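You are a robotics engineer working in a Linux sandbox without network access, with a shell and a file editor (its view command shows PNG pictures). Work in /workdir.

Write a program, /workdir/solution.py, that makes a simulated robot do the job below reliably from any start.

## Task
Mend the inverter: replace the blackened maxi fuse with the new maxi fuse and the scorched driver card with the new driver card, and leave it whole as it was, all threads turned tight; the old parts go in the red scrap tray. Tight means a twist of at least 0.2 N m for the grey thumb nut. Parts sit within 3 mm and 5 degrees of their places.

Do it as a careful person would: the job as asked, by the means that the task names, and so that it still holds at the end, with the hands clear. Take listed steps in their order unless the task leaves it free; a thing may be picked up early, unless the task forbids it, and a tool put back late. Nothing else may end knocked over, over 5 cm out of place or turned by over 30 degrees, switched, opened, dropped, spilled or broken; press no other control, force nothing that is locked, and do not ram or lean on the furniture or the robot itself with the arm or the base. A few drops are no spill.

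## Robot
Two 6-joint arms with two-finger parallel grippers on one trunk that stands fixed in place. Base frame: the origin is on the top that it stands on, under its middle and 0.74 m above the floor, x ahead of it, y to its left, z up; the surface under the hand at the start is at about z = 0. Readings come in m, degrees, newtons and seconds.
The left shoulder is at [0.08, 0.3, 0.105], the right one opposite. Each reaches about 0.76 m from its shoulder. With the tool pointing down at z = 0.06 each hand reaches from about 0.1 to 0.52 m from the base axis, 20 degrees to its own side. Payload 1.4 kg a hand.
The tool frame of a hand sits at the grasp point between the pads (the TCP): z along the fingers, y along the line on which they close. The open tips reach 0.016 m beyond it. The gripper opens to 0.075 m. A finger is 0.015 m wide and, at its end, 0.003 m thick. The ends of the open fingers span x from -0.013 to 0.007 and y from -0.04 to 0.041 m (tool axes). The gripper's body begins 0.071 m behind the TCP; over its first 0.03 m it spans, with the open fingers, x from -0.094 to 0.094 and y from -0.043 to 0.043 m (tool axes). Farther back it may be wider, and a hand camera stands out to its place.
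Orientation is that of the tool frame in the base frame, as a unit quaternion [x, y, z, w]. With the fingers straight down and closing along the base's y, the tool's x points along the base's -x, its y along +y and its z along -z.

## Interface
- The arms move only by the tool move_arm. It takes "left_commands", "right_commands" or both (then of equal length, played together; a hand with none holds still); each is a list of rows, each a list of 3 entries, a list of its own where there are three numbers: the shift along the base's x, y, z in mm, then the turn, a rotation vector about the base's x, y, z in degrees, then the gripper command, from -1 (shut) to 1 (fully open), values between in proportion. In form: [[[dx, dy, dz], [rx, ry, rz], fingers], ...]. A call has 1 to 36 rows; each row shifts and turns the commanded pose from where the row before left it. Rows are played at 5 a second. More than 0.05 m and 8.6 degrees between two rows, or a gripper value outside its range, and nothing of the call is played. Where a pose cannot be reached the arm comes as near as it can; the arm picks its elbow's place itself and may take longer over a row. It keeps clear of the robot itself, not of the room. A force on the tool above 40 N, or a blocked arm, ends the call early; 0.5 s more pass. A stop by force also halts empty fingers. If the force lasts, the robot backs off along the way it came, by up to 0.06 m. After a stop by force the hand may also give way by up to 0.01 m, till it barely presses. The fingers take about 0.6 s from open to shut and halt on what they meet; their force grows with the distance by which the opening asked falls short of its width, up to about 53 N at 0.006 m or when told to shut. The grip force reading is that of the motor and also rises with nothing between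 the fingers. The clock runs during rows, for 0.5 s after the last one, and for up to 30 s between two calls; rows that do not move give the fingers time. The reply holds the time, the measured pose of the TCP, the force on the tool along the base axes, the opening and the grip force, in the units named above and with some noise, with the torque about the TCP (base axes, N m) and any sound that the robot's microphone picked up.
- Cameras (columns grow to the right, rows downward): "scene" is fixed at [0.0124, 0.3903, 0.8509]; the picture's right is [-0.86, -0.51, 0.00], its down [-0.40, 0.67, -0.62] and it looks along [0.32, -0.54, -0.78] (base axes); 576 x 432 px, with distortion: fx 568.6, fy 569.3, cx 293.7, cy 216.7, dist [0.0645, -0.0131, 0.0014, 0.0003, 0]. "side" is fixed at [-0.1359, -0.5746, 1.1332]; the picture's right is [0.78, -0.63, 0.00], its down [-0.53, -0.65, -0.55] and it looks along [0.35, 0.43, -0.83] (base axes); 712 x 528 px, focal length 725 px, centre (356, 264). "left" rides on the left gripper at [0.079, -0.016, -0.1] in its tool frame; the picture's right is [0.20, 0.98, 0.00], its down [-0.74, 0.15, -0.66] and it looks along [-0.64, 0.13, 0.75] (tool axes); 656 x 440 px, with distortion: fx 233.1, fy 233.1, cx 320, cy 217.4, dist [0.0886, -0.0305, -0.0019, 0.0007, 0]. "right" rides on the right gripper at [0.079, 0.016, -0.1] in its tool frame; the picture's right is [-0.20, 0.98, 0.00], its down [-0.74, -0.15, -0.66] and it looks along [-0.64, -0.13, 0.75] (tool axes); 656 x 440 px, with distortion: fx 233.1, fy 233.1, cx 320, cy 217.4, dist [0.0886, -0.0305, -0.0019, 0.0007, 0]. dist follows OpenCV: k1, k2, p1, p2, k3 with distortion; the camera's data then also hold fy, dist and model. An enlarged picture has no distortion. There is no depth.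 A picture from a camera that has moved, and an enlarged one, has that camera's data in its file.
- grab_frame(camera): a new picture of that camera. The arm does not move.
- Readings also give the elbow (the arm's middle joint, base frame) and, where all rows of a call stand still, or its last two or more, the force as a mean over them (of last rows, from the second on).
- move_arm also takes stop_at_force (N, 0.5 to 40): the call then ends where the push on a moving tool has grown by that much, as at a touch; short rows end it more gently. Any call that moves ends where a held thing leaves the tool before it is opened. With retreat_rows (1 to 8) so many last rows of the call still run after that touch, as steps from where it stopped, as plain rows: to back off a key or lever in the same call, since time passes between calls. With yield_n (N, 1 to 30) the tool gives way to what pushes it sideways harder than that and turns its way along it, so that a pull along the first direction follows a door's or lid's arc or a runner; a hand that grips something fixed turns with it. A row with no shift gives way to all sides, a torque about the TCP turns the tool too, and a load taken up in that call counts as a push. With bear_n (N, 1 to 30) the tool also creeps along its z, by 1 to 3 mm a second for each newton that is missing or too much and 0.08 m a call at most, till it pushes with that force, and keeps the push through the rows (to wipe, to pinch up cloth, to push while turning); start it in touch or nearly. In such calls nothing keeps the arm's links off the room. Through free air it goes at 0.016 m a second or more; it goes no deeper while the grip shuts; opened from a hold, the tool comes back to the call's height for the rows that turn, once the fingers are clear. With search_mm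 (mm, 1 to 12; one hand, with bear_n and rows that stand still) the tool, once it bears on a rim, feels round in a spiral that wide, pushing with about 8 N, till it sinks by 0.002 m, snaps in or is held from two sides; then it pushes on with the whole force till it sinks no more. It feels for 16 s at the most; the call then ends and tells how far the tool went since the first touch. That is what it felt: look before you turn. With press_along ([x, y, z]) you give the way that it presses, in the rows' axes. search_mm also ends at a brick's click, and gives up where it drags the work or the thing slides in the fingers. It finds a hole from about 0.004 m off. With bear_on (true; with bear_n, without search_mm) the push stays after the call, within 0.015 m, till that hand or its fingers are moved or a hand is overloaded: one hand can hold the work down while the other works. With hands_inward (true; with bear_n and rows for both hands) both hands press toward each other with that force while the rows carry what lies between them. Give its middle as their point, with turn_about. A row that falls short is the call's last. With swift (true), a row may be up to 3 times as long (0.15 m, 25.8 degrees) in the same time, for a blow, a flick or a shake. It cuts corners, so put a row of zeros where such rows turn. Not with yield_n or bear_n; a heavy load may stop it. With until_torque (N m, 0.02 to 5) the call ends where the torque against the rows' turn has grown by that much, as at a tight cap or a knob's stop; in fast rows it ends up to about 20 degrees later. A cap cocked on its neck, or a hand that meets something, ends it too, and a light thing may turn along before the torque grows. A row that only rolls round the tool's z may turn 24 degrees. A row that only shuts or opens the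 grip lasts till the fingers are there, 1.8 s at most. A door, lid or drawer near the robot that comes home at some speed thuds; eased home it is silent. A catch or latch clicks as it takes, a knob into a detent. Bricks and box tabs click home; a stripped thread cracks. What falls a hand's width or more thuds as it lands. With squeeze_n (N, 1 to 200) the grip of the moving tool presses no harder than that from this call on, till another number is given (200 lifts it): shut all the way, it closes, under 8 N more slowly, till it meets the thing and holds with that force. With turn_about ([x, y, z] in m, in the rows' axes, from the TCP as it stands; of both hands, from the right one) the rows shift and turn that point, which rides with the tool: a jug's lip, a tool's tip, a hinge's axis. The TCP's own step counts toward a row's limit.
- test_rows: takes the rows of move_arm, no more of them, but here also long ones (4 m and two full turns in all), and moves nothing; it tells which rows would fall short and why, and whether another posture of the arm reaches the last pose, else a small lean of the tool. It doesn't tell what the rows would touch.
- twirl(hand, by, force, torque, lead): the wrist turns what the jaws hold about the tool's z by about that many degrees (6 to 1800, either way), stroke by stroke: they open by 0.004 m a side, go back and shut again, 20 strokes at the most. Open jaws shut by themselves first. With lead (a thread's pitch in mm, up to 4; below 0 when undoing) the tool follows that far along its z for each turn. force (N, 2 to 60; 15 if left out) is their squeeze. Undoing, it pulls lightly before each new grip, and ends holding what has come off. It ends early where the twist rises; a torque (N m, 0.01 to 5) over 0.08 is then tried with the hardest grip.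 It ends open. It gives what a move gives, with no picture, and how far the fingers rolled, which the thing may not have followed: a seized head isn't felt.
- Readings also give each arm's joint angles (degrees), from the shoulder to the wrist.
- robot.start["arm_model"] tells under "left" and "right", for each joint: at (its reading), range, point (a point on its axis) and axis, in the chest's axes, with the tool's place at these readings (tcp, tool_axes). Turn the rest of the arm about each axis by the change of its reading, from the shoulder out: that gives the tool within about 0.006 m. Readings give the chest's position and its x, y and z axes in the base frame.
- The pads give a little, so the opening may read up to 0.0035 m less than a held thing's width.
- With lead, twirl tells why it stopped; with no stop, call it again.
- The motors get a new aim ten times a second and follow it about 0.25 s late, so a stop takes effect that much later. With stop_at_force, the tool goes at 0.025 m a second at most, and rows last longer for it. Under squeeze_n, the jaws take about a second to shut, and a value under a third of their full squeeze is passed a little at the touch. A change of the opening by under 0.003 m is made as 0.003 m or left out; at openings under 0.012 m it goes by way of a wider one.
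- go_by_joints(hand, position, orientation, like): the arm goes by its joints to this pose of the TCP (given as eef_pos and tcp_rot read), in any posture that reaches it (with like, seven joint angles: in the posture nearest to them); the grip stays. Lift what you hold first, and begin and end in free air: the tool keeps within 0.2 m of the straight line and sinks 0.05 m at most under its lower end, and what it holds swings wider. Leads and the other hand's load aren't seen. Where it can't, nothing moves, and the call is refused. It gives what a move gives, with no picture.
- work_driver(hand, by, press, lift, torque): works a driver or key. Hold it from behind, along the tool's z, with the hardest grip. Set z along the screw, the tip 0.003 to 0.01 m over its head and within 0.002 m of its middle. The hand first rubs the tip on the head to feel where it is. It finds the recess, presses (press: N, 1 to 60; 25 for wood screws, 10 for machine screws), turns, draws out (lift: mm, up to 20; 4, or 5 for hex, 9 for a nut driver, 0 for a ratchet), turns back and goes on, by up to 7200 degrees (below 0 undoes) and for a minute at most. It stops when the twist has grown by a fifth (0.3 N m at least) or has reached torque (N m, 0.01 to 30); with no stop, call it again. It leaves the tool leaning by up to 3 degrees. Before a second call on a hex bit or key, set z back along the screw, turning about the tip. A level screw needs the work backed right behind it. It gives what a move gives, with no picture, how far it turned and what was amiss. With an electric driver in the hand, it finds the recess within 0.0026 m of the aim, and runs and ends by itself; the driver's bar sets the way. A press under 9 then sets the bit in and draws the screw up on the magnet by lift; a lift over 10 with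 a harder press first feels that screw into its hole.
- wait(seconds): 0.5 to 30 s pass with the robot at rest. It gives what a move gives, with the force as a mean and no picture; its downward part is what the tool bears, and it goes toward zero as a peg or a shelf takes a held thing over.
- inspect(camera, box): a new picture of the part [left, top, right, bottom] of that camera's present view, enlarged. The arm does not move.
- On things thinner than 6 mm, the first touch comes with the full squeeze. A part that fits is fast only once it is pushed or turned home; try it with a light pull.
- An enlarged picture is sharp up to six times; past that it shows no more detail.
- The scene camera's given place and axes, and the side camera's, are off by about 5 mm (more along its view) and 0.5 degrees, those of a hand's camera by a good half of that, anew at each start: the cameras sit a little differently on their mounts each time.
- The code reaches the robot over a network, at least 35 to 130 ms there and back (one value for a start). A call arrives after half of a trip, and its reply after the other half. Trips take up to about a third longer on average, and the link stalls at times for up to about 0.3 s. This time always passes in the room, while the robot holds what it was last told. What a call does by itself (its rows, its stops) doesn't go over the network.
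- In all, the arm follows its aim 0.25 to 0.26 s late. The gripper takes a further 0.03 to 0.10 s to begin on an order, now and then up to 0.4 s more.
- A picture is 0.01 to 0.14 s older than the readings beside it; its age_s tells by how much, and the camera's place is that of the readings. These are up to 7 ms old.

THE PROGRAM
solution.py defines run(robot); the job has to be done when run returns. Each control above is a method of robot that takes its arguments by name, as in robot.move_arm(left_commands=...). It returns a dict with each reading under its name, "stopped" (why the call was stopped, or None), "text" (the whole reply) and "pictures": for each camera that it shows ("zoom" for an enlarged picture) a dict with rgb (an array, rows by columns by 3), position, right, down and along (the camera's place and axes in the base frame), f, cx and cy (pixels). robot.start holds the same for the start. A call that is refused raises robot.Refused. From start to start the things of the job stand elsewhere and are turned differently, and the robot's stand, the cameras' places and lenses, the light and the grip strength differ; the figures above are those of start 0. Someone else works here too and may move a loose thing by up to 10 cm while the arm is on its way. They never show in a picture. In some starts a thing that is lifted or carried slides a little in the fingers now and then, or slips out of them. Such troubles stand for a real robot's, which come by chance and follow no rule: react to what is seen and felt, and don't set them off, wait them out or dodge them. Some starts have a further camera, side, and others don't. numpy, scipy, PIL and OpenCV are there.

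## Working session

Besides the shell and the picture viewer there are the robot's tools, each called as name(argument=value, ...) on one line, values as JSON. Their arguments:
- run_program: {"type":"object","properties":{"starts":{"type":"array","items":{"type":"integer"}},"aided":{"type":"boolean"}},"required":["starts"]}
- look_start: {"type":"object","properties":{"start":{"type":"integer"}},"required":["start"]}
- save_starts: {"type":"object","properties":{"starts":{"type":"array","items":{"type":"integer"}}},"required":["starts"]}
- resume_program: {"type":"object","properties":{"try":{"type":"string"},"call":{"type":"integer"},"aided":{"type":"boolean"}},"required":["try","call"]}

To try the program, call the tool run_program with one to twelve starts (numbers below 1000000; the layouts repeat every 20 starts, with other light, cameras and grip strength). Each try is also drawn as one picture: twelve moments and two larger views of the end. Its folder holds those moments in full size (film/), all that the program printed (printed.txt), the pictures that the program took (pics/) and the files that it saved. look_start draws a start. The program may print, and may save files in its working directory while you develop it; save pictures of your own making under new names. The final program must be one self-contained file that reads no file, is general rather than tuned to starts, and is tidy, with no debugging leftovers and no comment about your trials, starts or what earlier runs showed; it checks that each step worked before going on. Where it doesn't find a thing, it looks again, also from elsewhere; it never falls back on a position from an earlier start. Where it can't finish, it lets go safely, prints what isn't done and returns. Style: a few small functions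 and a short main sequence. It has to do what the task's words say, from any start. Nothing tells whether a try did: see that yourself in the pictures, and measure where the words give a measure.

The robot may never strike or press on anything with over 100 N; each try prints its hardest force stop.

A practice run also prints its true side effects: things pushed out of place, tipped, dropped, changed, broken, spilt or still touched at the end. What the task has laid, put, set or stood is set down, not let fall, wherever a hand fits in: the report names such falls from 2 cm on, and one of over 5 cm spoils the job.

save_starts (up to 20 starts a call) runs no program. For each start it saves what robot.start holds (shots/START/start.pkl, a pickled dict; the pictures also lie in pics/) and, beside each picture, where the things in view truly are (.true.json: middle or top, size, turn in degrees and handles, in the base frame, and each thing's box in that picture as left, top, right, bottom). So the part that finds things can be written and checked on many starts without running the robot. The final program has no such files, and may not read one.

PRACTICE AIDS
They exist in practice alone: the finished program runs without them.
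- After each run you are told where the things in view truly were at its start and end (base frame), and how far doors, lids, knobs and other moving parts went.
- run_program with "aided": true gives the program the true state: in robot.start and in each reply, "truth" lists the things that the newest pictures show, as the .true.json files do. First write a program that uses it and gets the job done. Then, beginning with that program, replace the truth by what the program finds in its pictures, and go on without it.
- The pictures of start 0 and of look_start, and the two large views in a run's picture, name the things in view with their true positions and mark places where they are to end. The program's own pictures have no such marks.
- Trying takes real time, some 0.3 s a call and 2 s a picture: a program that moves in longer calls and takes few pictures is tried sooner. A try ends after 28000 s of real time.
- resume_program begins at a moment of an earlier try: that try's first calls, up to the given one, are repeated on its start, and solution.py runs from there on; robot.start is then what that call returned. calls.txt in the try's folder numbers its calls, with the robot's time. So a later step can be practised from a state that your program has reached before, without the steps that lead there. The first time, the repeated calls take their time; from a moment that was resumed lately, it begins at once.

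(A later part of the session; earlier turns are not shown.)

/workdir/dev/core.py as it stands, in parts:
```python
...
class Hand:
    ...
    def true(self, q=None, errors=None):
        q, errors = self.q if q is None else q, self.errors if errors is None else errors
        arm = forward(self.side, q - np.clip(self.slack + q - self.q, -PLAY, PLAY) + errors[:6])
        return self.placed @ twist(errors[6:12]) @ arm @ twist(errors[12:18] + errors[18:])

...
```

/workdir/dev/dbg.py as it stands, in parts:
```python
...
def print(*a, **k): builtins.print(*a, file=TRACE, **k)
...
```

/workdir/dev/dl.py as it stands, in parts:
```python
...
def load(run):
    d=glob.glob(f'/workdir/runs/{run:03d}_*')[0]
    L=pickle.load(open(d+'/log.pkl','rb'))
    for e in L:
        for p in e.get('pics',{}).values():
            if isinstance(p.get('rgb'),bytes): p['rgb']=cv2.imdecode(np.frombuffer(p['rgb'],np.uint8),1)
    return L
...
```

```bash
cd /workdir; sed -n 222,322p dev/core.py; cat dev/parts.py
```

```text
def painted_lines(picture):
    """How much each pixel looks like a light line on the blue board."""
    smooth = blur(picture.rgb, .6)
    width = 2 * int(picture.focal[0] / 75) + 1
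    ground = cv2.morphologyEx(smooth, cv2.MORPH_OPEN, np.ones((width, width), np.uint8))
    red, green, blue = ground.transpose(2, 0, 1) + 1
    board = (red < .93 * green) & (red > .5 * green) & (blue > .98 * green) & (blue < 1.35 * green) & (green > 45)
    return (smooth[..., 0] - red + 1) / (green + 20) * cv2.dilate(board.astype(np.uint8), None)


def match_board(picture, lines, origin):
    wires = BOARD_LINES.copy()
    wires[:, :3], wires[:, 3:] = apply(origin, wires[:, :3]), wires[:, 3:] @ origin[:3, :3].T
    border = (abs(BOARD_LINES[:, 0] - 50) == 160) | (abs(BOARD_LINES[:, 1]) == 380)

    def match(view, reach):
        pixels, normals, seen = outline(picture, view, wires)
        aside = picture.pixels(apply(view, wires[:, :3] + np.cross(wires[:, 3:], origin[:3, 2]))) - pixels
        if reach < 4:
            seen &= abs((aside * normals).sum(1)) > np.where(border, .75, .35)
        offsets = np.arange(-reach, reach + .1, .5)
        offset, strong = peaks(sample(lines, pixels[:, None] + normals[:, None] * offsets[:, None]), offsets, .07)
        return wires[seen & strong, :3], (pixels + normals * offset[:, None])[seen & strong], normals[seen & strong]
    return match


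def likely_turns(picture, lines, span):
    """Turns of the camera that lay the board's lines best on those in the picture."""
    nearness = np.exp(-cv2.distanceTransform((lines < .12).astype(np.uint8), cv2.DIST_L2, 3) ** 2 / 18)
    view = inv(picture.frame)
    local = apply(view, BOARD_LINES[outline(picture, view, BOARD_LINES)[2], :3][::3])
    steps = np.arange(-span, span + .1)
    turns = Rotation.from_rotvec(np.stack(np.meshgrid(steps, steps, steps[::2]), -1).reshape(-1, 3), degrees=True)
    score = sample(nearness, picture.pixels(local @ turns.as_matrix())).sum(1)
    return [pose(rotation=turns[k].as_matrix()) for k in np.argsort(-score)[:6]]


def plan_view(picture, image, xs, ys, height):
    """An image of a picture's size, laid flat on a level; its rows run along x and its columns along y."""
    return sample(image, picture.project(np.stack(np.broadcast_arrays(xs[:, None], ys, height), -1)))


def find_board(picture):
    """The board's level pose as a fixed camera has it, that camera's pose on the board, and the points that agree."""
    lines, xs, ys = painted_lines(picture), np.arange(-100, 900, 4), np.arange(-800, 900, 4)
    seen = blur(np.minimum(plan_view(picture, lines, xs, ys, 8), .2), 1)
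    seen, found = seen - blur(seen, 4), []
    for yaw in range(-45, 46):
        cells = np.round(BOARD_LINES[:, :3] @ turn(Z * yaw).T / 4).astype(int)[:, :2]
        low = cells.min(0)
        pattern = np.zeros(cells.max(0) - low + 1, np.float32)
        pattern[tuple((cells - low).T)] = 1
        _, score, _, (column, row) = cv2.minMaxLoc(cv2.matchTemplate(seen, pattern, cv2.TM_CCORR))
        found.append((score, yaw, xs[row] - 4 * low[0], ys[column] - 4 * low[1]))
    _, yaw, x, y = max(found)
    board = pose((x, y, 0), turn(Z * yaw))
    change, _, count = fit(picture, inv(picture.frame) @ board, np.diag(np.square([10, 10, 6, .6, .6, 2])),
                           match_board(picture, lines, np.eye(4)), (6, 4, 3, 2))
    board = board @ twist(change)
    return pose(board[:3, 3] * (X + Y), turn(Z * heading(board[:3, 0]))), inv(board) @ picture.frame, count


def tinted(picture, hues, least):
    """Mask of the pixels whose hue lies in a range and whose saturation is above least."""
    hue, saturation, value = cv2.cvtColor(blur(picture.rgb, .7), cv2.COLOR_RGB2HSV).transpose(2, 0, 1)
    return ((hue - hues[0]) % 360 < hues[1] - hues[0]) & (saturation > least) & (value > 30)


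def patches(picture, mask, height):
    """The patches of a mask, each as the points of its rim on a level, the largest first."""
    rims = cv2.findContours(mask.astype(np.uint8), cv2.RETR_EXTERNAL, cv2.CHAIN_APPROX_NONE)[0]
    rims = [picture.on_level(rim, height)[:, :2].astype(np.float32) for rim in rims
            if len(rim) > 12 and (picture.rays(rim) @ picture.frame[2, :3]).max() < -.2]
    return sorted(rims, key=cv2.contourArea, reverse=True)

# ---------------------------------------------------------------- keeping clear


class Box:
    """An upright box that the hands keep clear of."""

    def __init__(self, middle, half, top, yaw=0):
        self.view, self.half = inv(pose((*middle[:2], top - 100), turn(Z * yaw))), np.array([*half, 100])

    def distance(self, points):
        beyond = abs(apply(self.view, points)) - self.half
        return norm(np.maximum(beyond, 0), axis=-1) + np.minimum(beyond.max(-1), 0)


class Rod:
    def __init__(self, ends, radius):
        self.start, self.axis, self.radius = ends[0], ends[1] - ends[0], radius

    def distance(self, points):
        along = np.clip((points - self.start) @ self.axis / (self.axis @ self.axis), 0, 1)
        return norm(points - self.start - along[:, None] * self.axis, axis=1) - self.radius


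def finger(width, side, levels):

# ---------------------------------------------------------------- the fuse and the card


def corners(x, y, top, bottom):
    return np.array([(a, b, c) for a in (-x, x) for b in (-y, y) for c in (top, bottom)], float)


def tab(left, right, top, bottom):
    points = [(0, left, top), (0, left, bottom), (0, right, bottom), (0, right, top)]
    return np.vstack([line(points[k], points[k + 1], 1, .7) for k in range(3)])


class Part:
    """A plug-in part. Its frame is at the middle of its top and has the inverter's axes once it is plugged in."""

    def __init__(self, name, hues, blocks, tabs, lean, seat):
        self.name, self.hues, self.lean, self.seat = name, hues, lean, np.array(seat)
        self.blocks = [corners(*block) for block in blocks]
        self.wires = np.vstack([line(block[k], block[k | bit], 1, .7) for block in self.blocks
                                for k in range(8) for bit in (1, 2, 4) if not k & bit])
        self.tabs = np.vstack([tab(*sides) for sides in tabs])
        self.thickness, self.width = 2 * self.blocks[0][-1, :2]
        self.length, self.middle = -self.tabs[:, 2].min(), Z * self.blocks[-1][-1, 2] / 2

    def mask(self, picture):
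        return tinted(picture, self.hues, .33)

    def silhouette(self, picture, view):
        shape = np.zeros(picture.rgb.shape[:2], np.float32)
        for block in self.blocks:
            cv2.fillConvexPoly(shape, cv2.convexHull(np.int32(16 * picture.pixels(apply(view, block)))), 1, shift=4)
        return shape

    def refine(self, picture, frame, spread, reaches=(24, 12, 6, 4, 3)):
        """Fit the outline to the part's colour; returns the pose and the share of the outline that agrees."""
        colour, smooth = blur(self.mask(picture).astype(np.float32), 1), blur(picture.rgb, 1)

        def match(view, reach):
            pixels, normals, seen = outline(picture, view, self.wires)
            inner = sample(self.silhouette(picture, view), pixels[:, None] + normals[:, None] * [[-2], [2]])
            side = inner[:, 0] - inner[:, 1]
            seen &= abs(side) > .9
            offsets, match.total = np.arange(-reach, reach + .1, .5), seen.sum()
            across = pixels[:, None] + normals[:, None] * offsets[:, None]
            profile = -np.gradient(sample(colour, across), axis=1) * side[:, None]
            if reach < 5:
                profile = norm(np.gradient(sample(smooth, across), axis=1), axis=2) * (profile.max(1) > .04)[:, None] / 20
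            offset, strong = peaks(profile, offsets, .06)
            return self.wires[seen & strong, :3], (pixels + normals * offset[:, None])[seen & strong], normals[seen & strong]

        change, _, count = fit(picture, inv(picture.frame) @ frame, np.diag(np.square(spread)), match, reaches, 1)
        return frame @ twist(change), count / max(match.total, 1)

    def tabs_seen(self, picture, frame):
        """How clearly the picture has edges where the blades or tabs would be."""
        pixels, normals, seen = outline(picture, inv(picture.frame) @ frame, self.tabs)
        across = sample(np.log(blur(picture.rgb, 1) + 20), pixels[:, None] + normals[:, None] * np.arange(-4, 5)[:, None])
        return (np.minimum(norm(np.diff(across, axis=1), axis=2).max(1), .08) * seen).mean() / .08

    def flat(self, place, yaw, face):
        """The pose of the part at rest with its middle at a place; face is 1 with its x up and -1 with it down."""
        return pose(place, turn(Z * yaw) @ turn(Y * face * (self.lean - 90))) @ pose(-self.middle)

    def lying(self, picture):
        """The pose of the part where it lies flat, or None."""
        count, labels, stats, centres = cv2.connectedComponentsWithStats(self.mask(picture).astype(np.uint8))
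        if count < 2:
            return None
        best, found = 1 + stats[1:, 4].argmax(), []
        blob, middle = labels == best, resting(picture, centres[best], 4.5)
        for face in (-1, 1):
            for start in (0, 180):
                frame = min((self.flat(middle, yaw, face) for yaw in range(start, start + 180, 6)),
                            key=lambda frame: abs(self.silhouette(picture, inv(picture.frame) @ frame) - blob).sum())
                frame, share = self.refine(picture, frame, [4, 8, 8, 10, 3, 3])
                found.append((share + 2 * self.tabs_seen(picture, frame), frame))
        self.score, frame = max(found, key=lambda entry: entry[0])
        middle = apply(frame, self.middle)
        return shifted(frame, resting(picture, picture.project(middle), 4.5) - middle) if self.score > 1.7 else None

    def track(self, picture, frame, spread):
        """The part's pose where it is seen near an expected one, or None."""
        shape = self.silhouette(picture, inv(picture.frame) @ frame)
        padded = np.pad(self.mask(picture).astype(np.float32), 200)
        shift = np.array(cv2.minMaxLoc(cv2.matchTemplate(padded, blur(shape, 4), cv2.TM_CCORR))[3]) - 200
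        depth = apply(inv(picture.frame) @ frame, self.middle)[2]
        frame, self.score = self.refine(picture, shifted(frame, picture.frame[:3, :2] @ (shift * depth / picture.focal)), spread)
        return frame if self.score > .3 else None


def ground(place):
    """Height of the board or the table under something that lies at a place."""
    return float(np.interp(max(abs(place[0] - 50) - 165, abs(place[1]) - 385), [0, 20], [8, 0]))


def resting(picture, pixel, height):
    """The point at a pixel that lies a height above the ground."""
    return picture.on_level(pixel, ground(picture.on_level(pixel, height + 4)[0]) + height)[0]


FUSE = Part('fuse', (14, 40), [(4.45, 14.6, 0, -2.9), (4.25, 14.05, 0, -21.5)], [(-12, -4, -22, -34), (4, 12, -22, -34)], 0, (-24, 30, 54))
CARD = Part('card', (95, 165), [(5.7, 24.8, -.3, -8.7), (.6, 25.2, -8, -32.2)], [(-18, -8, -32, -40), (-4, 18, -32, -40)], 10, (-22, -24, 61))
```

```bash
cd /workdir; cat dev/new.py dev/dbg.py dev/job1.py dev/e14.py dev/off.py dev/dl.py; cat mk.sh; cat /tmp/v1.py; cat /tmp/t6.py
```

```text
# ---------------------------------------------------------------- the new parts

STUDS = np.array([(-51, 86, 0), (51, 86, 0), (-51, -86, 0), (51, -86, 0)], float)
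GROUND = [Box((0, 0), (900, 900), -7), Box((50, 0), (162, 382), 2), Box((330, 0), (90, 300), 99)]
HOLDERS = [Box((x, y), half, 22) for x in (-62, 177) for y, half in ((-165, (9, 19)), (-240, (5, 25)))]
CHASSIS = ([Box((0, 5), (63, 104), 32), Box((8, 0), (42, 65), 62)] + [Box(stud, (5, 5), 88) for stud in STUDS]
           + [Box((0, y), (4, 4), 76) for y in (-58, 58)])


def hover(hand, place, obstacles):
    """Look down on a place, with the board in view if that can be."""
    toward = heading(np.array([50, np.clip(place[1], -250, 250), 0]) - place + 60 * X)
    options = [(abs(wrap(yaw - toward)) / 30 + height / 25, 75, [hand.eased(tool((*place[:2], level), yaw)) for level in (height, SAFE)])
               for yaw in hand.bearing(place) + np.arange(-100, 101, 20) for height in (75, 105, SAFE)]
    hand.opening(75)
    hand.travel(hand.choose(options, obstacles, 20)[1][0])
    return hand.locate()


def pinches(part, lie):
    """Ways to pinch a lying part. The cheapest are by its width with its top away from the camera."""
    for yaw, size, downs, cost in ((0, part.width, part.pinch, 0), (180, part.width, part.pinch, 0),
                                   (90, part.length, [part.length / 2], 1.5), (-90, part.length, [part.length / 2], 1.5)):
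        for (rank, down), pitch, play, depth in itertools.product(enumerate(downs), (25, 12, 0, -10, -17, -25, -33), (14, 8), (3.5, 1.5)):
            tip = apply(lie, -Z * down)
            tip[2] = max(apply(lie, -Z * (down if size == part.width else part.length))[2] - depth, ground(tip) + .3)
            grip = tool(tip, heading(lie[:3, 2]) + yaw, pitch) @ pose((-3.5, 0, -16))
            ready = yaw == 0 and pitch == 25
            extra = rank / 2 + (14 - play) / 8 + (3.5 - depth) / 4 + (0 if ready else 1.5 + abs(pitch) / 50)
            yield cost + extra, size + play, [grip, shifted(grip, 40 * Z)], size, ready


def better_place(hand, part, lie, grip, width, obstacles):
    """A tool pose that lays the held part where it can be pinched the right way."""
    options = []
    for x in range(130, 331, 25):
        for y in range(-300, 1, 30):
            spot = apply(hand.base, (x, y, 0))
            spot[2] = ground(spot) + 4.5
            if abs(spot[0] + 122) > 35 and min(box.distance(spot) for box in obstacles[len(GROUND):]) > 38:
                for turned in range(-90, 91, 15):
                    laid = part.flat(spot, hand.bearing(spot) + turned + 180 * (lie[2, 0] > 0), np.sign(lie[2, 0]))
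                    cost = norm([x - 220, y + 160]) / 100 + abs(turned) / 100
                    options.append((cost, width, [shifted(frame, 6 * Z) for frame in (laid @ inv(lie) @ grip, next(pinches(part, laid))[2][0])]))
    return shifted(hand.choose(options, obstacles, 7)[1][0], -6 * Z)


def take_lying(hand, part, near, obstacles):
    for attempt in range(5):
        hover(hand, near, obstacles)
        hand.robot.tag = 'lying'; lie = part.lying(hand.zoom(near, 45)); hand.robot.tag = ''
        print('lie', untwist(lie), part.score, hand.count, truth(hand.robot, TRUE[part.name]))
        near = apply(lie, part.middle)
        width, (grip, above), size, ready = hand.choose(pinches(part, lie), obstacles, 5)
        print('grip', untwist(inv(lie) @ grip), width, size, ready, hand.gap)
        hand.opening(width + 10); hand.rise(SAFE); hand.travel(above); look(hand)
        hand.robot.tag = 'lying'; again = part.lying(hand.zoom(near, 40)); hand.robot.tag = ''
        print('again', untwist(inv(lie) @ again), part.score)
        move = apply(again, part.middle) - near
        lie, grip = shifted(lie, move), shifted(grip, move)
        hand.opening(width); hand.glide(shifted(grip, 20 * Z)); hand.settle(shifted(grip, 20 * Z), 1, 1.5)
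        hand.glide(grip, 5); hand.settle(grip, 1.2, 2); show(hand, 'down', grip); held = inv(hand.true()) @ lie
        hand.jaws(0); show(hand, 'shut', grip); hand.glide(shifted(grip, 50 * Z))
        if abs(hand.width - size + 1) > 3:
            print('missed'); hand.jaws(width); continue
        if ready:
            hand.robot.tag = 'given'; frame = hand.true() @ held
            seen = part.track(hand.zoom(apply(frame, part.middle), 35), frame, [3, 1, 3, 1, 6, 1]); hand.robot.tag = ''
            print('held', untwist(inv(frame) @ seen), part.score)
            return inv(hand.true()) @ seen
        down = better_place(hand, part, lie, grip, width, obstacles)
        hand.travel(shifted(down, 25 * Z)); look(hand); hand.glide(shifted(down, -Z), 5); show(hand, 'laid', down); hand.jaws(width)
        near = apply(down @ inv(grip) @ lie, part.middle)
        hand.glide(shifted(down, 40 * Z))


def hand_over(giver, taker, part, held):
    giver.travel(giver.base @ tool((175, -50, 110), 100, 55)); look(giver); show(giver, 'giver')
    frame = giver.true() @ held
    if part is FUSE and frame[2, 0] < 0:
        frame = frame @ pose(rotation=turn(Z * 180))
    taker.opening(part.thickness + 14)
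    for back in (55, 25):
        grip = frame @ part.grip
        stand = shifted(grip, frame[:3, 2] * back)
        taker.travel(stand, 170) if back == 55 else taker.glide(stand)
        show(taker, 'stand', stand); look(taker)
        taker.robot.tag = 'take'; HANDS['left'].errors_frame = frame; seen = part.track(taker.zoom(apply(frame, part.middle), 45), frame, [4, 4, 4, 3, 3, 3]); taker.robot.tag = ''
        print('seen', untwist(frame), untwist(inv(frame) @ seen), part.score); frame = seen
    grip = frame @ part.grip
    taker.settle(shifted(grip, frame[:3, 2] * 25), 1, 1.5); taker.glide(grip, 5); taker.settle(grip, 1, 1.5); show(taker, 'in', grip)
    giver.robot.tag = 'both'; giver.zoom(frame[:3, 3], 50); giver.robot.tag = ''
    taker.jaws(0); show(taker, 'shut', grip); giver.jaws(part.width + 16); show(giver, 'open')
    giver.glide(giver.true() @ pose(-45 * Z)); show(giver, 'back'); show(taker, 'has', grip)
    giver.robot.tag = 'both'; giver.zoom(frame[:3, 3], 50); taker.robot.tag = 'hand'; taker.zoom(apply(frame, part.middle), 30); giver.robot.tag = ''
TRUE = {'fuse': 'new maxi fuse', 'card': 'new driver card'}
FUSE.pinch, CARD.pinch = (16, 11, 6), (7.5,)
FUSE.grip, CARD.grip = tool((0, 1, 3), -90, 12), tool((0, 3, 3), -90, 12)

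# ---- development only
import pickle, time
np.set_printoptions(precision=2, suppress=True, linewidth=200)
LOG = []
HANDS = {}
class Spy:
    def __init__(s, robot):
        s._r = robot; s.start = robot.start; s.Refused = robot.Refused; s.n = 0; s.tag = ''; s.last = robot.start
    def __getattr__(s, name):
        def call(**kw):
            r = getattr(s._r, name)(**kw); s.n += 1
            if 'time' in r: s.last = r
            e = {k: v for k, v in r.items() if k != 'pictures'}
            e['pics'] = {c: dict(p, rgb=cv2.imencode('.png', p['rgb'])[1].tobytes()) for c, p in r.get('pictures', {}).items()}
            e.update(real=time.time(), call=name, kw=kw, n=s.n, tag=s.tag, hands={k: dict(true=h.true(), mount=h.mount, q=h.q, width=h.width, errors=h.errors, command=h.command, sag=h.sag) for k, h in HANDS.items()})
            LOG.append(e)
            return r
        return call
def extra(r):
    return [l for l in r['text'].split('\n') if not l.startswith(('time', 'left_', 'right_', 'chest')) and 'allow a turn' not in l]
def show(h, note='', target=None):
    T = h.true(); s = f'{h.robot.n} {note} {h.name[0]} p{T[:3,3]} z{np.degrees(T[:2,2])}'
    if target is not None: s += f' e{(T[:3,3]-target[:3,3])} {angles(T[:3,:3]@target[:3,:3].T)}'
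    print(s, 'F', h.force, 'T', h.torque, 'w %.1f' % h.width, h.reply[h.name+'_finger_force'], (h.reply['stopped'] or '')[:90], [l for l in extra(h.reply) if not l.startswith('stop')] or '')
def thing(robot, name):
    return [t for t in robot.last.get('truth', []) if t['name'] == name]
def hstate(): return {k: {a: b for a, b in h.__dict__.items() if a not in ('robot', 'lens', 'reply')} for k, h in HANDS.items()}
MARKS = {}; JOB = {}
def mark(robot, label=''):
    MARKS[robot.n] = pickle.dumps((hstate(), JOB)); print('mark', robot.n, label)
def dump(robot):
    MARKS[robot.n] = pickle.dumps((hstate(), JOB))
    pickle.dump(LOG, open('log.pkl', 'wb')); pickle.dump(MARKS, open('marks.pkl', 'wb'))
def resume(robot, run, n):
    import glob
    robot = Spy(robot); robot.n = n
    hs, job = pickle.loads(pickle.load(open(glob.glob(f'/workdir/runs/{run}*')[0] + '/marks.pkl', 'rb'))[n]); JOB.update(job)
    for k in hs:
        h = HANDS[k] = Hand.__new__(Hand); h.__dict__.update(hs[k]); h.robot = robot
        h.lens = Picture(robot._r.grab_frame(camera=k)['pictures'][k]); robot.n += 1; h.read(robot.start)
    return robot, HANDS['left'], HANDS['right']
def setup(robot):
    robot = Spy(robot)
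    world, camera, count = find_board(Picture(robot.start['pictures']['scene']))
    JOB['camera'] = camera
    if 'truth' in robot.start:
        c = np.array(thing(robot, 'inverter chassis')[0]['centre']) * 1000 - [0, 6, 0]
        JOB['origin'] = np.array((round(c[0] / 25) * 25, round(c[1] / 25) * 25, 0))
    for n in ('left', 'right'):
        h = HANDS[n] = Hand(robot, n); h.placed = inv(world) @ h.foot
    return robot, HANDS['left'], HANDS['right']
def look(h, note='fix'):
    p = h.locate(); print(h.robot.n, note, h.name[0], h.count, h.surprise); return p
def truth(robot, name, start=False):
    h = HANDS['left']; o = JOB.get('origin', -(h.placed @ inv(h.foot))[:3, 3])
    return [np.round(1000 * np.array(t.get('centre', t.get('top'))) - o, 1).tolist() + [t['yaw'], t.get('tilt')] for t in (thing(robot, name) or [t for t in robot.start.get('truth', []) if t['name'] == name])]
import builtins
TRACE = open('trace.txt', 'w', buffering=1) if __name__ != 'offline' else None
def print(*a, **k): builtins.print(*a, file=TRACE, **k)
def say(*a): builtins.print(*a); print(*a)

STUDS = np.array([(-51, 86, 0), (51, 86, 0), (-51, -86, 0), (51, -86, 0)], float)
FIXED = [Box((0, 5), (62, 104), 97), Box((0, 0), (8, 43), 104), Box((-62, -167), (10, 21), 24), Box((-62, -243), (8, 28), 24),
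         Box((177, -167), (10, 21), 24), Box((177, -243), (8, 28), 24), Box((138, 245), (40, 50), 22)]
RESERVED = [Box((-12, 245), (62, 97), 1), Box((138, 245), (46, 72), 1)]

def parking(hand, stud, loose):
    spots = np.array([(x, y, 8) for x in range(-95, 181, 10) for y in range(-365, 366, 10)], float)
    reach = norm(spots[:, :2] - hand.placed[:2, 3], axis=1)
    free = np.all([box.distance(spots) > 28 for box in FIXED + RESERVED] + [box.distance(spots) > 42 for box in loose], 0)
    cost = norm(spots - stud, axis=1) + 4 * np.maximum(abs(reach - 310) - 90, 0)
    for spot in spots[free][np.argsort(cost[free])]:
        frame = tool(spot + Z * 20, hand.bearing(spot))
        if clearance(frame, 46, FIXED + loose) > 10 and hand.room(frame) > 3:
            return spot
    raise Failed('no place')

def unscrew(h, stud):
    place = stud + Z * 100
    first, last = h.span(place)
    h.opening(44); h.travel(tool(stud + Z * SAFE, h.bearing(stud))); look(h)
    h.swing(tool(stud + Z * 122, first)); look(h); h.settle(tool(stud + Z * 122, first), 1.5, 1.5)
    h.glide(tool(place, first), 6); h.settle(tool(place, first), 1.2, 1.5); show(h, 'down')
    aim = place
    for k in range(16):
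        height = h.place[2]
        path = h.circling(tool(place, first), last - first, .6)
        commands = h.commands(path)
        h.opening(22); h.play(commands + [commands[-1] + h.strain(path[-1], Z * 7)], first=1, rest=1, swift=True)
        print(k, h.place - place, h.force, '%.1f' % h.width, h.reply[h.name + '_finger_force'], h.reply['time'], h.reply['stopped'] or '', end=' ')
        if h.place[2] > height + 5: break
        place = place + Z * .6; aim = aim + Z * .6
        h.opening(44); h.follow(h.circling(tool(aim, last), first - last), first=1, rest=1, swift=True); print(h.place - place)
        aim = aim - .7 * (h.place - place)
    h.rise(SAFE)

def put_nut(h, spot):
    f = tool(spot + Z * 50, h.bearing(spot)); h.travel(f); look(h); h.settle(f, 2, 1.5)
    h.glide(tool(spot + Z * 16, h.bearing(spot)), 5); show(h, 'set'); h.jaws(44); h.rise(SAFE)

def home(h):
    h.travel(h.placed @ inv(h.foot) @ tool((150, -500 * h.side, 150), -65 * h.side, 10))

def handle_grip(h, frames):
    """Heading and pitch that reach all these places."""
    best = max(((min(8, *(h.room(tool(p, yaw, pitch)) for p in frames)) - .1 * abs(pitch - 10), yaw, pitch) for yaw in (-90, 90) for pitch in range(0, 41, 5)))
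    print('grip', best)
    return best[1:]

def lift_off(h, top, lift, spot, drop, thick):
    yaw, pitch = handle_grip(h, [top, top + Z * lift, spot + Z * (top[2] + lift), spot + Z * (top[2] - drop)])
    f = tool(top, yaw, pitch)
    h.opening(thick + 20); h.travel(shifted(f, Z * 30)); look(h); h.settle(shifted(f, Z * 30), 1); h.zoom(top, 110); h.glide(f, 6); look(h); h.settle(f, 1); h.zoom(top, 50)
    h.jaws(0); show(h, 'gripped'); h.glide(shifted(f, Z * lift), 5); show(h, 'lifted', shifted(f, Z * lift)); h.settle(shifted(f, Z * lift), 2, 1.5); print(h.sag); look(h)
    g = tool(spot + Z * (top[2] + lift), yaw, pitch); h.glide(g, 20); g = tool(spot + Z * (top[2] - drop + 15), yaw, pitch); h.glide(g); look(h); h.settle(g, 2, 1.5)
    h.glide(shifted(g, -Z * 19), 4); show(h, 'set', g); h.jaws(thick + 20); h.rise(SAFE); look(h)


def probe(h, frame):
    before, after = forward(h.side, h.command), forward(h.side, h.joints(frame))
    row = [(after[:3, 3] - before[:3, 3]).tolist(), angles(after[:3, :3] @ before[:3, :3].T).tolist(), 1]
    r = h.robot.test_rows(**{h.name + '_commands': [row]})
    return r
def wiggle(h):
    c = h.command.copy(); out = []
    for s in (1, -1, 1, -1):
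        h.play([c + 3 * s], rest=4); out.append(h.command - h.q)
    print('mid', np.mean(out, 0), 'band', (out[0] - out[1] + out[2] - out[3]) / 4); h.play([c])
def sync(h, q):
    f = h.foot @ forward(h.side, q); t = h.reply['time']
    r = h.robot.go_by_joints(hand=h.name, position=(f[:3, 3] / 1000).tolist(), orientation=Rotation.from_matrix(f[:3, :3]).as_quat().tolist())
    h.read(r); h.command = q.copy(); print('sync', h.command - h.q, r['time'] - t, r['stopped'], extra(r))
def run(robot):
    robot, L, R = setup(robot)
    try:
        wiggle(R)
        for f in (tool((300, -200, 130), 20), tool((110, -80, 20), -5, 25), tool((700, -200, 130), 20), tool((398, 294, 120), 60, 50)):
            r = probe(R, R.base @ f); print({k: v for k, v in r.items()})
        sync(R, R.q); wiggle(R)
        sync(R, R.joints(R.base @ tool((200, -450, 100), -50))); wiggle(R)
        R.glide(R.base @ tool((200, -450, -30), -50), 4, stop_at_force=12); show(R, 'stop'); R.rise(100); wiggle(R)
        sync(R, R.q); wiggle(R)
        R.glide(R.base @ tool((200, -450, -5), -50), 4); show(R, 'press'); sync(R, R.q); show(R); R.rise(100); wiggle(R)
        n = 0; t0 = time.time()
        for yaw, pitch in ((0, 25), (0, 0), (90, 0), (90, 25), (150, 0), (60, -25)):
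            print(yaw, pitch)
            for y in (-160, -130, -100, -70, -40):
                s = ''
                for x in range(30, 181, 15):
                    f = R.base @ tool((x, y, 17), yaw, pitch)
                    if R.room(f) < 1: s += '     -   '; continue
                    r = probe(R, f); s += ' %s%6.0f ' % ('X' if 'body' in r['text'] else '.', R.clearance(f, 75, [])); n += 1
                print(y, s)
        print(n, time.time() - t0)
    except Exception:
        import traceback; say(traceback.format_exc()[-600:])
    finally: dump(robot)
import sys; sys.path.insert(0,'/workdir/dev')
from core import *
from dl import loadd, save
import pickle, json, glob
def shot(i):
    s=pickle.load(open(f'/workdir/shots/{i}/start.pkl','rb'))
    th={}
    for f in glob.glob(f'/workdir/shots/{i}/pics/*.true.json'):
        for t in json.load(open(f))['things']: th.setdefault(t['name'],t)
    return s,th
def pic(e):
    cam,d=next(iter(e['pics'].items())); p=Picture(d); name=e['kw'].get('camera')
    if name in e['hands']: h=e['hands'][name]; p.frame=h['true']@h['mount']
    return p
def draw(p,pts,col=(0,255,0),im=None,k=1):
    im=cv2.resize(p.rgb.astype(np.uint8),None,fx=k,fy=k,interpolation=cv2.INTER_CUBIC) if im is None else im
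    for x,y in (p.project(pts)+.5)*k-.5:
        if abs(x)<5000 and abs(y)<5000: cv2.circle(im,(int(round(x*16)),int(round(y*16))),12,col,-1,cv2.LINE_AA,4)
    return im
def sheet(ims,cols,name='/tmp/m.png',w=None):
    if w: ims=[cv2.resize(i,(w,int(i.shape[0]*w/i.shape[1])),interpolation=cv2.INTER_AREA) for i in ims]
    H=max(i.shape[0] for i in ims);W=max(i.shape[1] for i in ims); M=np.zeros((H*((len(ims)+cols-1)//cols),W*cols,3),np.uint8)
    for k,i in enumerate(ims): M[H*(k//cols):H*(k//cols)+i.shape[0],W*(k%cols):W*(k%cols)+i.shape[1]]=i
    save(name,M)
import pickle, numpy as np, cv2, glob, sys
sys.path.insert(0,'/workdir/dev')
def load(run):
    d=glob.glob(f'/workdir/runs/{run:03d}_*')[0]
    L=pickle.load(open(d+'/log.pkl','rb'))
    for e in L:
        for p in e.get('pics',{}).values():
            if isinstance(p.get('rgb'),bytes): p['rgb']=cv2.imdecode(np.frombuffer(p['rgb'],np.uint8),1)
    return L
def proj(p,X):
    R=np.array([p['right'],p['down'],p['along']]); U,_,V=np.linalg.svd(R); R=U@V
    c=(X-p['position'])@R.T; x=c[...,0]/c[...,2]; y=c[...,1]/c[...,2]
    if 'dist' in p:
        k1,k2,p1,p2,k3=p['dist']; r=x*x+y*y; k=1+k1*r+k2*r*r
        x,y=x*k+2*p1*x*y+p2*(r+2*x*x),y*k+p1*(r+2*y*y)+2*p2*x*y
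    return np.stack([p['f']*x+p['cx'],p.get('fy',p['f'])*y+p['cy']],-1)
def save(name,rgb): cv2.imwrite(name,np.ascontiguousarray(rgb[...,::-1]))
def loadd(d):
    d=sorted(glob.glob(f'/workdir/runs/{d}*'),key=len)[0]
    L=pickle.load(open(d+'/log.pkl','rb'))
    for e in L:
        for p in e.get('pics',{}).values():
            p['rgb']=cv2.imdecode(np.frombuffer(p['rgb'],np.uint8),1)
    return L
np.set_printoptions(precision=2, suppress=True, linewidth=200)
#!/bin/bash
# usage: mk.sh files... -> solution.py
cd /workdir; : > solution.py
for f in "$@"; do sed '/^if __name__==/,$d' $f >> solution.py; done
from off import *
import sys
run=sys.argv[1]; lo,hi=int(sys.argv[2]),int(sys.argv[3]); w=int(sys.argv[4]) if len(sys.argv)>4 else 480
L=loadd(run); ims=[]
for e in L:
    if e['pics'] and lo<=e['n']<=hi and e['call'] in('grab_frame','inspect'):
        im=next(iter(e['pics'].values()))['rgb'].copy(); cv2.putText(im,f"{e['n']} {e['kw'].get('camera')} {e['tag']}",(5,22),0,.8,(255,255,0),2); ims.append(im)
sheet(ims,int(sys.argv[5]) if len(sys.argv)>5 else 4,w=w); print(len(ims))
from off import *
import time
from scipy.spatial import cKDTree
exec(open('/workdir/dev/parts.py').read()); exec(open('/workdir/dev/new.py').read())
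class Rb: pass
for i in range(20):
    s,th=shot(i); r=Rb(); r.start=s; o=np.round(np.array(th['inverter cover']['centre'])*[40,40,0])*25
    R=Hand(r,'right'); L=Hand(r,'left'); R.placed=pose(-o)@R.foot; L.placed=pose(-o)@L.foot
    t=th['red scrap tray']; obs=GROUND+HOLDERS+CHASSIS+[Box(np.array(t['centre'])*1000-o,(65,45),33,t['yaw'])]
    for part in (FUSE,CARD):
        t=th[TRUE[part.name]]; c=np.array(t['centre'])*1000-o; out=f'{i} {part.name}'
        for flip in (0,):
            lie=part.flat(c,t['yaw']+90+flip,1); lie=shifted(lie,c-apply(lie,-Z*part.length/2)); t0=time.time()
            try:
                w,(g,a),size,ready=R.choose(pinches(part,lie),obs,5); out+=f' p{np.degrees(np.arcsin(-g[2,0])):.0f} w{w:.0f} s{size:.0f} {ready} gap {R.gap:.1f}'
                if not ready: d=better_place(R,part,lie,g,w,obs); out+=f' -> {(d[:3,3]+o).round()} {R.gap:.1f}'
            except Failed as e: out+=' | FAIL'
            out+=' %.1fs'%(time.time()-t0)
        print(out,end='\n' if part is CARD else '   ')
```

```bash
cd /workdir; sed -n 320,350p dev/core.py; python3 - <<'E'
import json,glob
for f in glob.glob('shots/0/pics/*scene*.true.json'):
    for t in json.load(open(f))['things']: print(t)
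E
ls runs; nproc
```

```text
def finger(width, side, levels):
    """Points on a finger at some levels along the tool's z."""
    points = []
    for z in levels:
        back, thick = np.interp(-z, [-16, 30, 45, 49], [4, 51, 74, 95]), np.interp(-z, [-16, 8, 55], [3, 6, 21])
        points += [(x, side * (width / 2 + y), z) for x in np.linspace(-back, 7, 2 + int(back / 12)) for y in (0, thick)]
    return np.array(points)


@functools.lru_cache
def hand_shape(width):
    """Points on the fingers, the body and the camera, in the tool's frame."""
    camera = [(82 + x, y, -110 + z) for x in (-16, 16) for y in (-30, 0, 30) for z in (-16, 16)]
    stalk = [(x, 0, -116) for x in range(-10, 70, 12)]
    body = [(x, y, z) for x in (-94, -69, -44, -18, 7) for y in (-43, -22, 0, 22, 43) for z in (-66, -88)]
    motor = [(-44 + x, y, z) for x in (-46, 0, 30) for y in (-30, 0, 30) for z in range(-112, -240, -28)]
    return np.vstack([camera, stalk, body, motor] + [finger(width, side, np.r_[16:-50:-8.125, -63]) for side in (-1, 1)])

# ---------------------------------------------------------------- a hand


class Failed(Exception):
    """A step that did not work."""


class Hand:
    """One arm, moved by true poses in the inverter's frame.

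    The motors' readings are mapped to true poses by a Kalman filter that each picture of the board updates. Its
{'name': 'inverter guard', 'centre': [0.325, 0.0, 0.069], 'size': [0.14, 0.088, 0.012], 'yaw': -90.0, 'tilt': 0, 'foot_top_z': [0.063, 0.075], 'box': [207, 240, 290, 316]}
{'name': 'inverter cover', 'centre': [0.325, 0.0, 0.067], 'size': [0.19, 0.12, 0.074], 'yaw': -90.0, 'tilt': 0, 'foot_top_z': [0.03, 0.104], 'box': [181, 223, 308, 355]}
{'name': 'new maxi fuse', 'centre': [0.237, -0.144, 0.013], 'size': [0.029, 0.009, 0.034], 'yaw': -103.0, 'tilt': 90, 'foot_top_z': [0.008, 0.017], 'box': [324, 248, 348, 269]}
{'name': 'new driver card', 'centre': [0.181, -0.296, 0.007], 'size': [0.05, 0.012, 0.04], 'yaw': 58.0, 'tilt': 78, 'foot_top_z': [-0.006, 0.02], 'box': [383, 201, 413, 226]}
{'name': 'grey thumb nut', 'centre': [0.274, 0.086, 0.088], 'size': [0.026, 0.026, 0.017], 'yaw': -90.0, 'tilt': 0, 'foot_top_z': [0.08, 0.097], 'box': [234, 320, 252, 339]}
{'name': 'grey thumb nut', 'centre': [0.376, 0.086, 0.088], 'size': [0.026, 0.026, 0.017], 'yaw': -90.0, 'tilt': 0, 'foot_top_z': [0.08, 0.097], 'box': [177, 289, 195, 307]}
{'name': 'grey thumb nut', 'centre': [0.273, -0.086, 0.088], 'size': [0.026, 0.026, 0.017], 'yaw': -90.0, 'tilt': 0, 'foot_top_z': [0.08, 0.097], 'box': [295, 238, 310, 254]}
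{'name': 'grey thumb nut', 'centre': [0.376, -0.086, 0.088], 'size': [0.026, 0.026, 0.017], 'yaw': -90.0, 'tilt': 0, 'foot_top_z': [0.08, 0.097], 'box': [241, 213, 257, 228]}
{'name': 'inv scrap', 'top': [0.395, -0.187, 0.012], 'size': [0.124, 0.084], 'yaw': 138.0}
{'name': 'red scrap tray', 'centre': [0.395, -0.187, 0.021], 'size': [0.13, 0.09, 0.025], 'yaw': 138.0, 'tilt': 0, 'foot_top_z': [0.008, 0.033], 'box': [242, 171, 304, 234]}
{'name': 'inverter chassis', 'centre': [0.325, 0.006, 0.048], 'size': [0.203, 0.12, 0.079], 'yaw': -90.0, 'tilt': 0, 'foot_top_z': [0.008, 0.087], 'box': [185, 267, 308, 360]}
{'name': 'repair kit board', 'centre': [0.375, 0.0, 0.011], 'size': [0.77, 0.33, 0.022], 'yaw': -90.0, 'tilt': 0, 'foot_top_z': [0.0, 0.022], 'box': [-5, 121, 404, 443]}
{'name': 'inverter leaflet', 'centre': [0.646, -0.037, 0.133], 'size': [0.42, 0.193, 0.265], 'yaw': -91.0, 'tilt': 0, 'foot_top_z': [0.0, 0.265], 'box': [-4, 22, 224, 314]}
002_start9
003_start9
004_start9
005_start12
005_start4
005_start5
006_start4
007_start4
008_start4
009_start4
010_start4
011_start1
011_start12
011_start4
011_start5
012_start1
012_start19
012_start3
012_start4
013_start19
014_start19
015_start20
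015_start21
015_start22
015_start26
015_start28
015_start29
015_start30
015_start31
015_start36
015_start38
016_start22
016_start25
016_start31
017_start0
018_start1
2
```

View /workdir/start0/pics/000_scene.png

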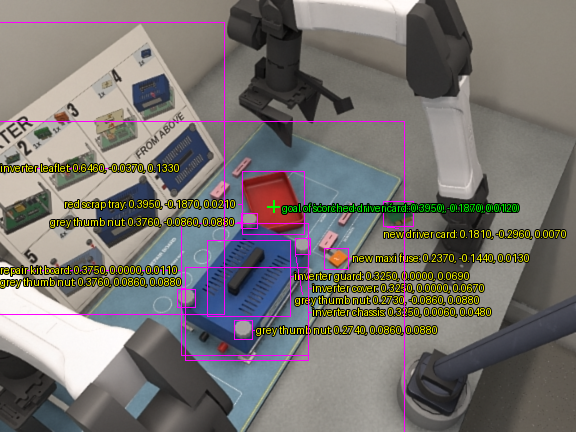

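```bash
cd /workdir; export PYTHONPATH=$PYTHONPATH:/workdir/dev; python3 /tmp/v1.py 013_start19 216 285 520 4; sed -n 350,360p dev/core.py; cat dev/e11.py dev/e12.py
```

```text
30
    The motors' readings are mapped to true poses by a Kalman filter that each picture of the board updates. Its
    state is the joints' offsets, a twist at the foot, a twist at the tool, and a local twist that fades with travel.
    """
    SPREAD = np.r_[[2.5] * 6, 10, 10, 5, 1, 1, 1.5, 3, 3, 4, .5, .5, .5, 1.2, 1.2, 1.2, .25, .25, .25]

    def __init__(self, robot, name):
        self.robot, self.name, self.side = robot, name, 1 if name == 'right' else -1
        self.foot = pose((60, -300 * self.side, 105))
        self.placed = self.foot
        self.errors, self.doubt = np.zeros(24), np.diag(self.SPREAD ** 2)
        self.sag, self.slack, self.grip, self.q = np.zeros(6), np.zeros(6), 1., None

def run(robot):
    robot, L, R = setup(robot)
    try:
        h = R; B = h.placed @ inv(h.foot)
        h.swing(B @ tool((300, -380, 130), -50)); print('cal', h.calibrate(), h.cal); h.opening(75)
        h.swing(B @ tool((330, -250, 150), 10)); look(h)
        robot.tag = 'scene'; robot.grab_frame(camera='scene')
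        for name in ('new maxi fuse', 'new driver card'):
            t = truth(robot, name); print(name, t, thing(robot, name))
            if not t: continue
            p = np.array(t[0][:3]); b = h.bearing(p)
            for k, (yaw, z) in enumerate(((b, 110), (b - 70, 75))):
                f = tool(np.r_[p[:2], z], yaw)
                if k == 0: h.travel(f)
                else: h.swing(f)
                robot.tag = ''; look(h); show(h, name, f); robot.tag = name; h.zoom(p, 45)
        mark(robot)
    finally: dump(robot)

def run(robot):
    robot, L, R = setup(robot)
    try:
        for h in (R, L):
            h.swing(h.base @ tool((300, -380 * h.side, 130), -50 * h.side)); print('cal', h.calibrate(), h.cal); h.opening(75)
            h.swing(h.base @ tool((330, -250 * h.side, 150), 10 * h.side)); look(h)
        t = truth(robot, 'red scrap tray')[0]
        obs = GROUND + HOLDERS + [Box((0, 5), (63, 104), 97), Box(t[:3], (65, 45), 33, t[3])]
        for k, part in enumerate((FUSE, CARD)):
            p = np.array(truth(robot, TRUE[part.name])[0][:3]); mark(robot, part.name)
            held = take_lying(R, part, p, obs); JOB['held'] = held; mark(robot, 'picked')
            hand_over(R, L, part, held); mark(robot, 'handed')
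            R.swing(R.base @ tool((250, -250, 140), 10))
            f = tool((-30, 170 + 70 * k, 8 + part.length + 3), -90, 12)
            L.travel(shifted(f, 15 * Z)); look(L); robot.tag = 'hand'; L.zoom(L.place - 15 * Z, 30); robot.tag = ''; L.glide(f); L.jaws(40); L.rise(SAFE)
    except Exception:
        import traceback; say(traceback.format_exc()[-600:])
    finally: dump(robot)
```

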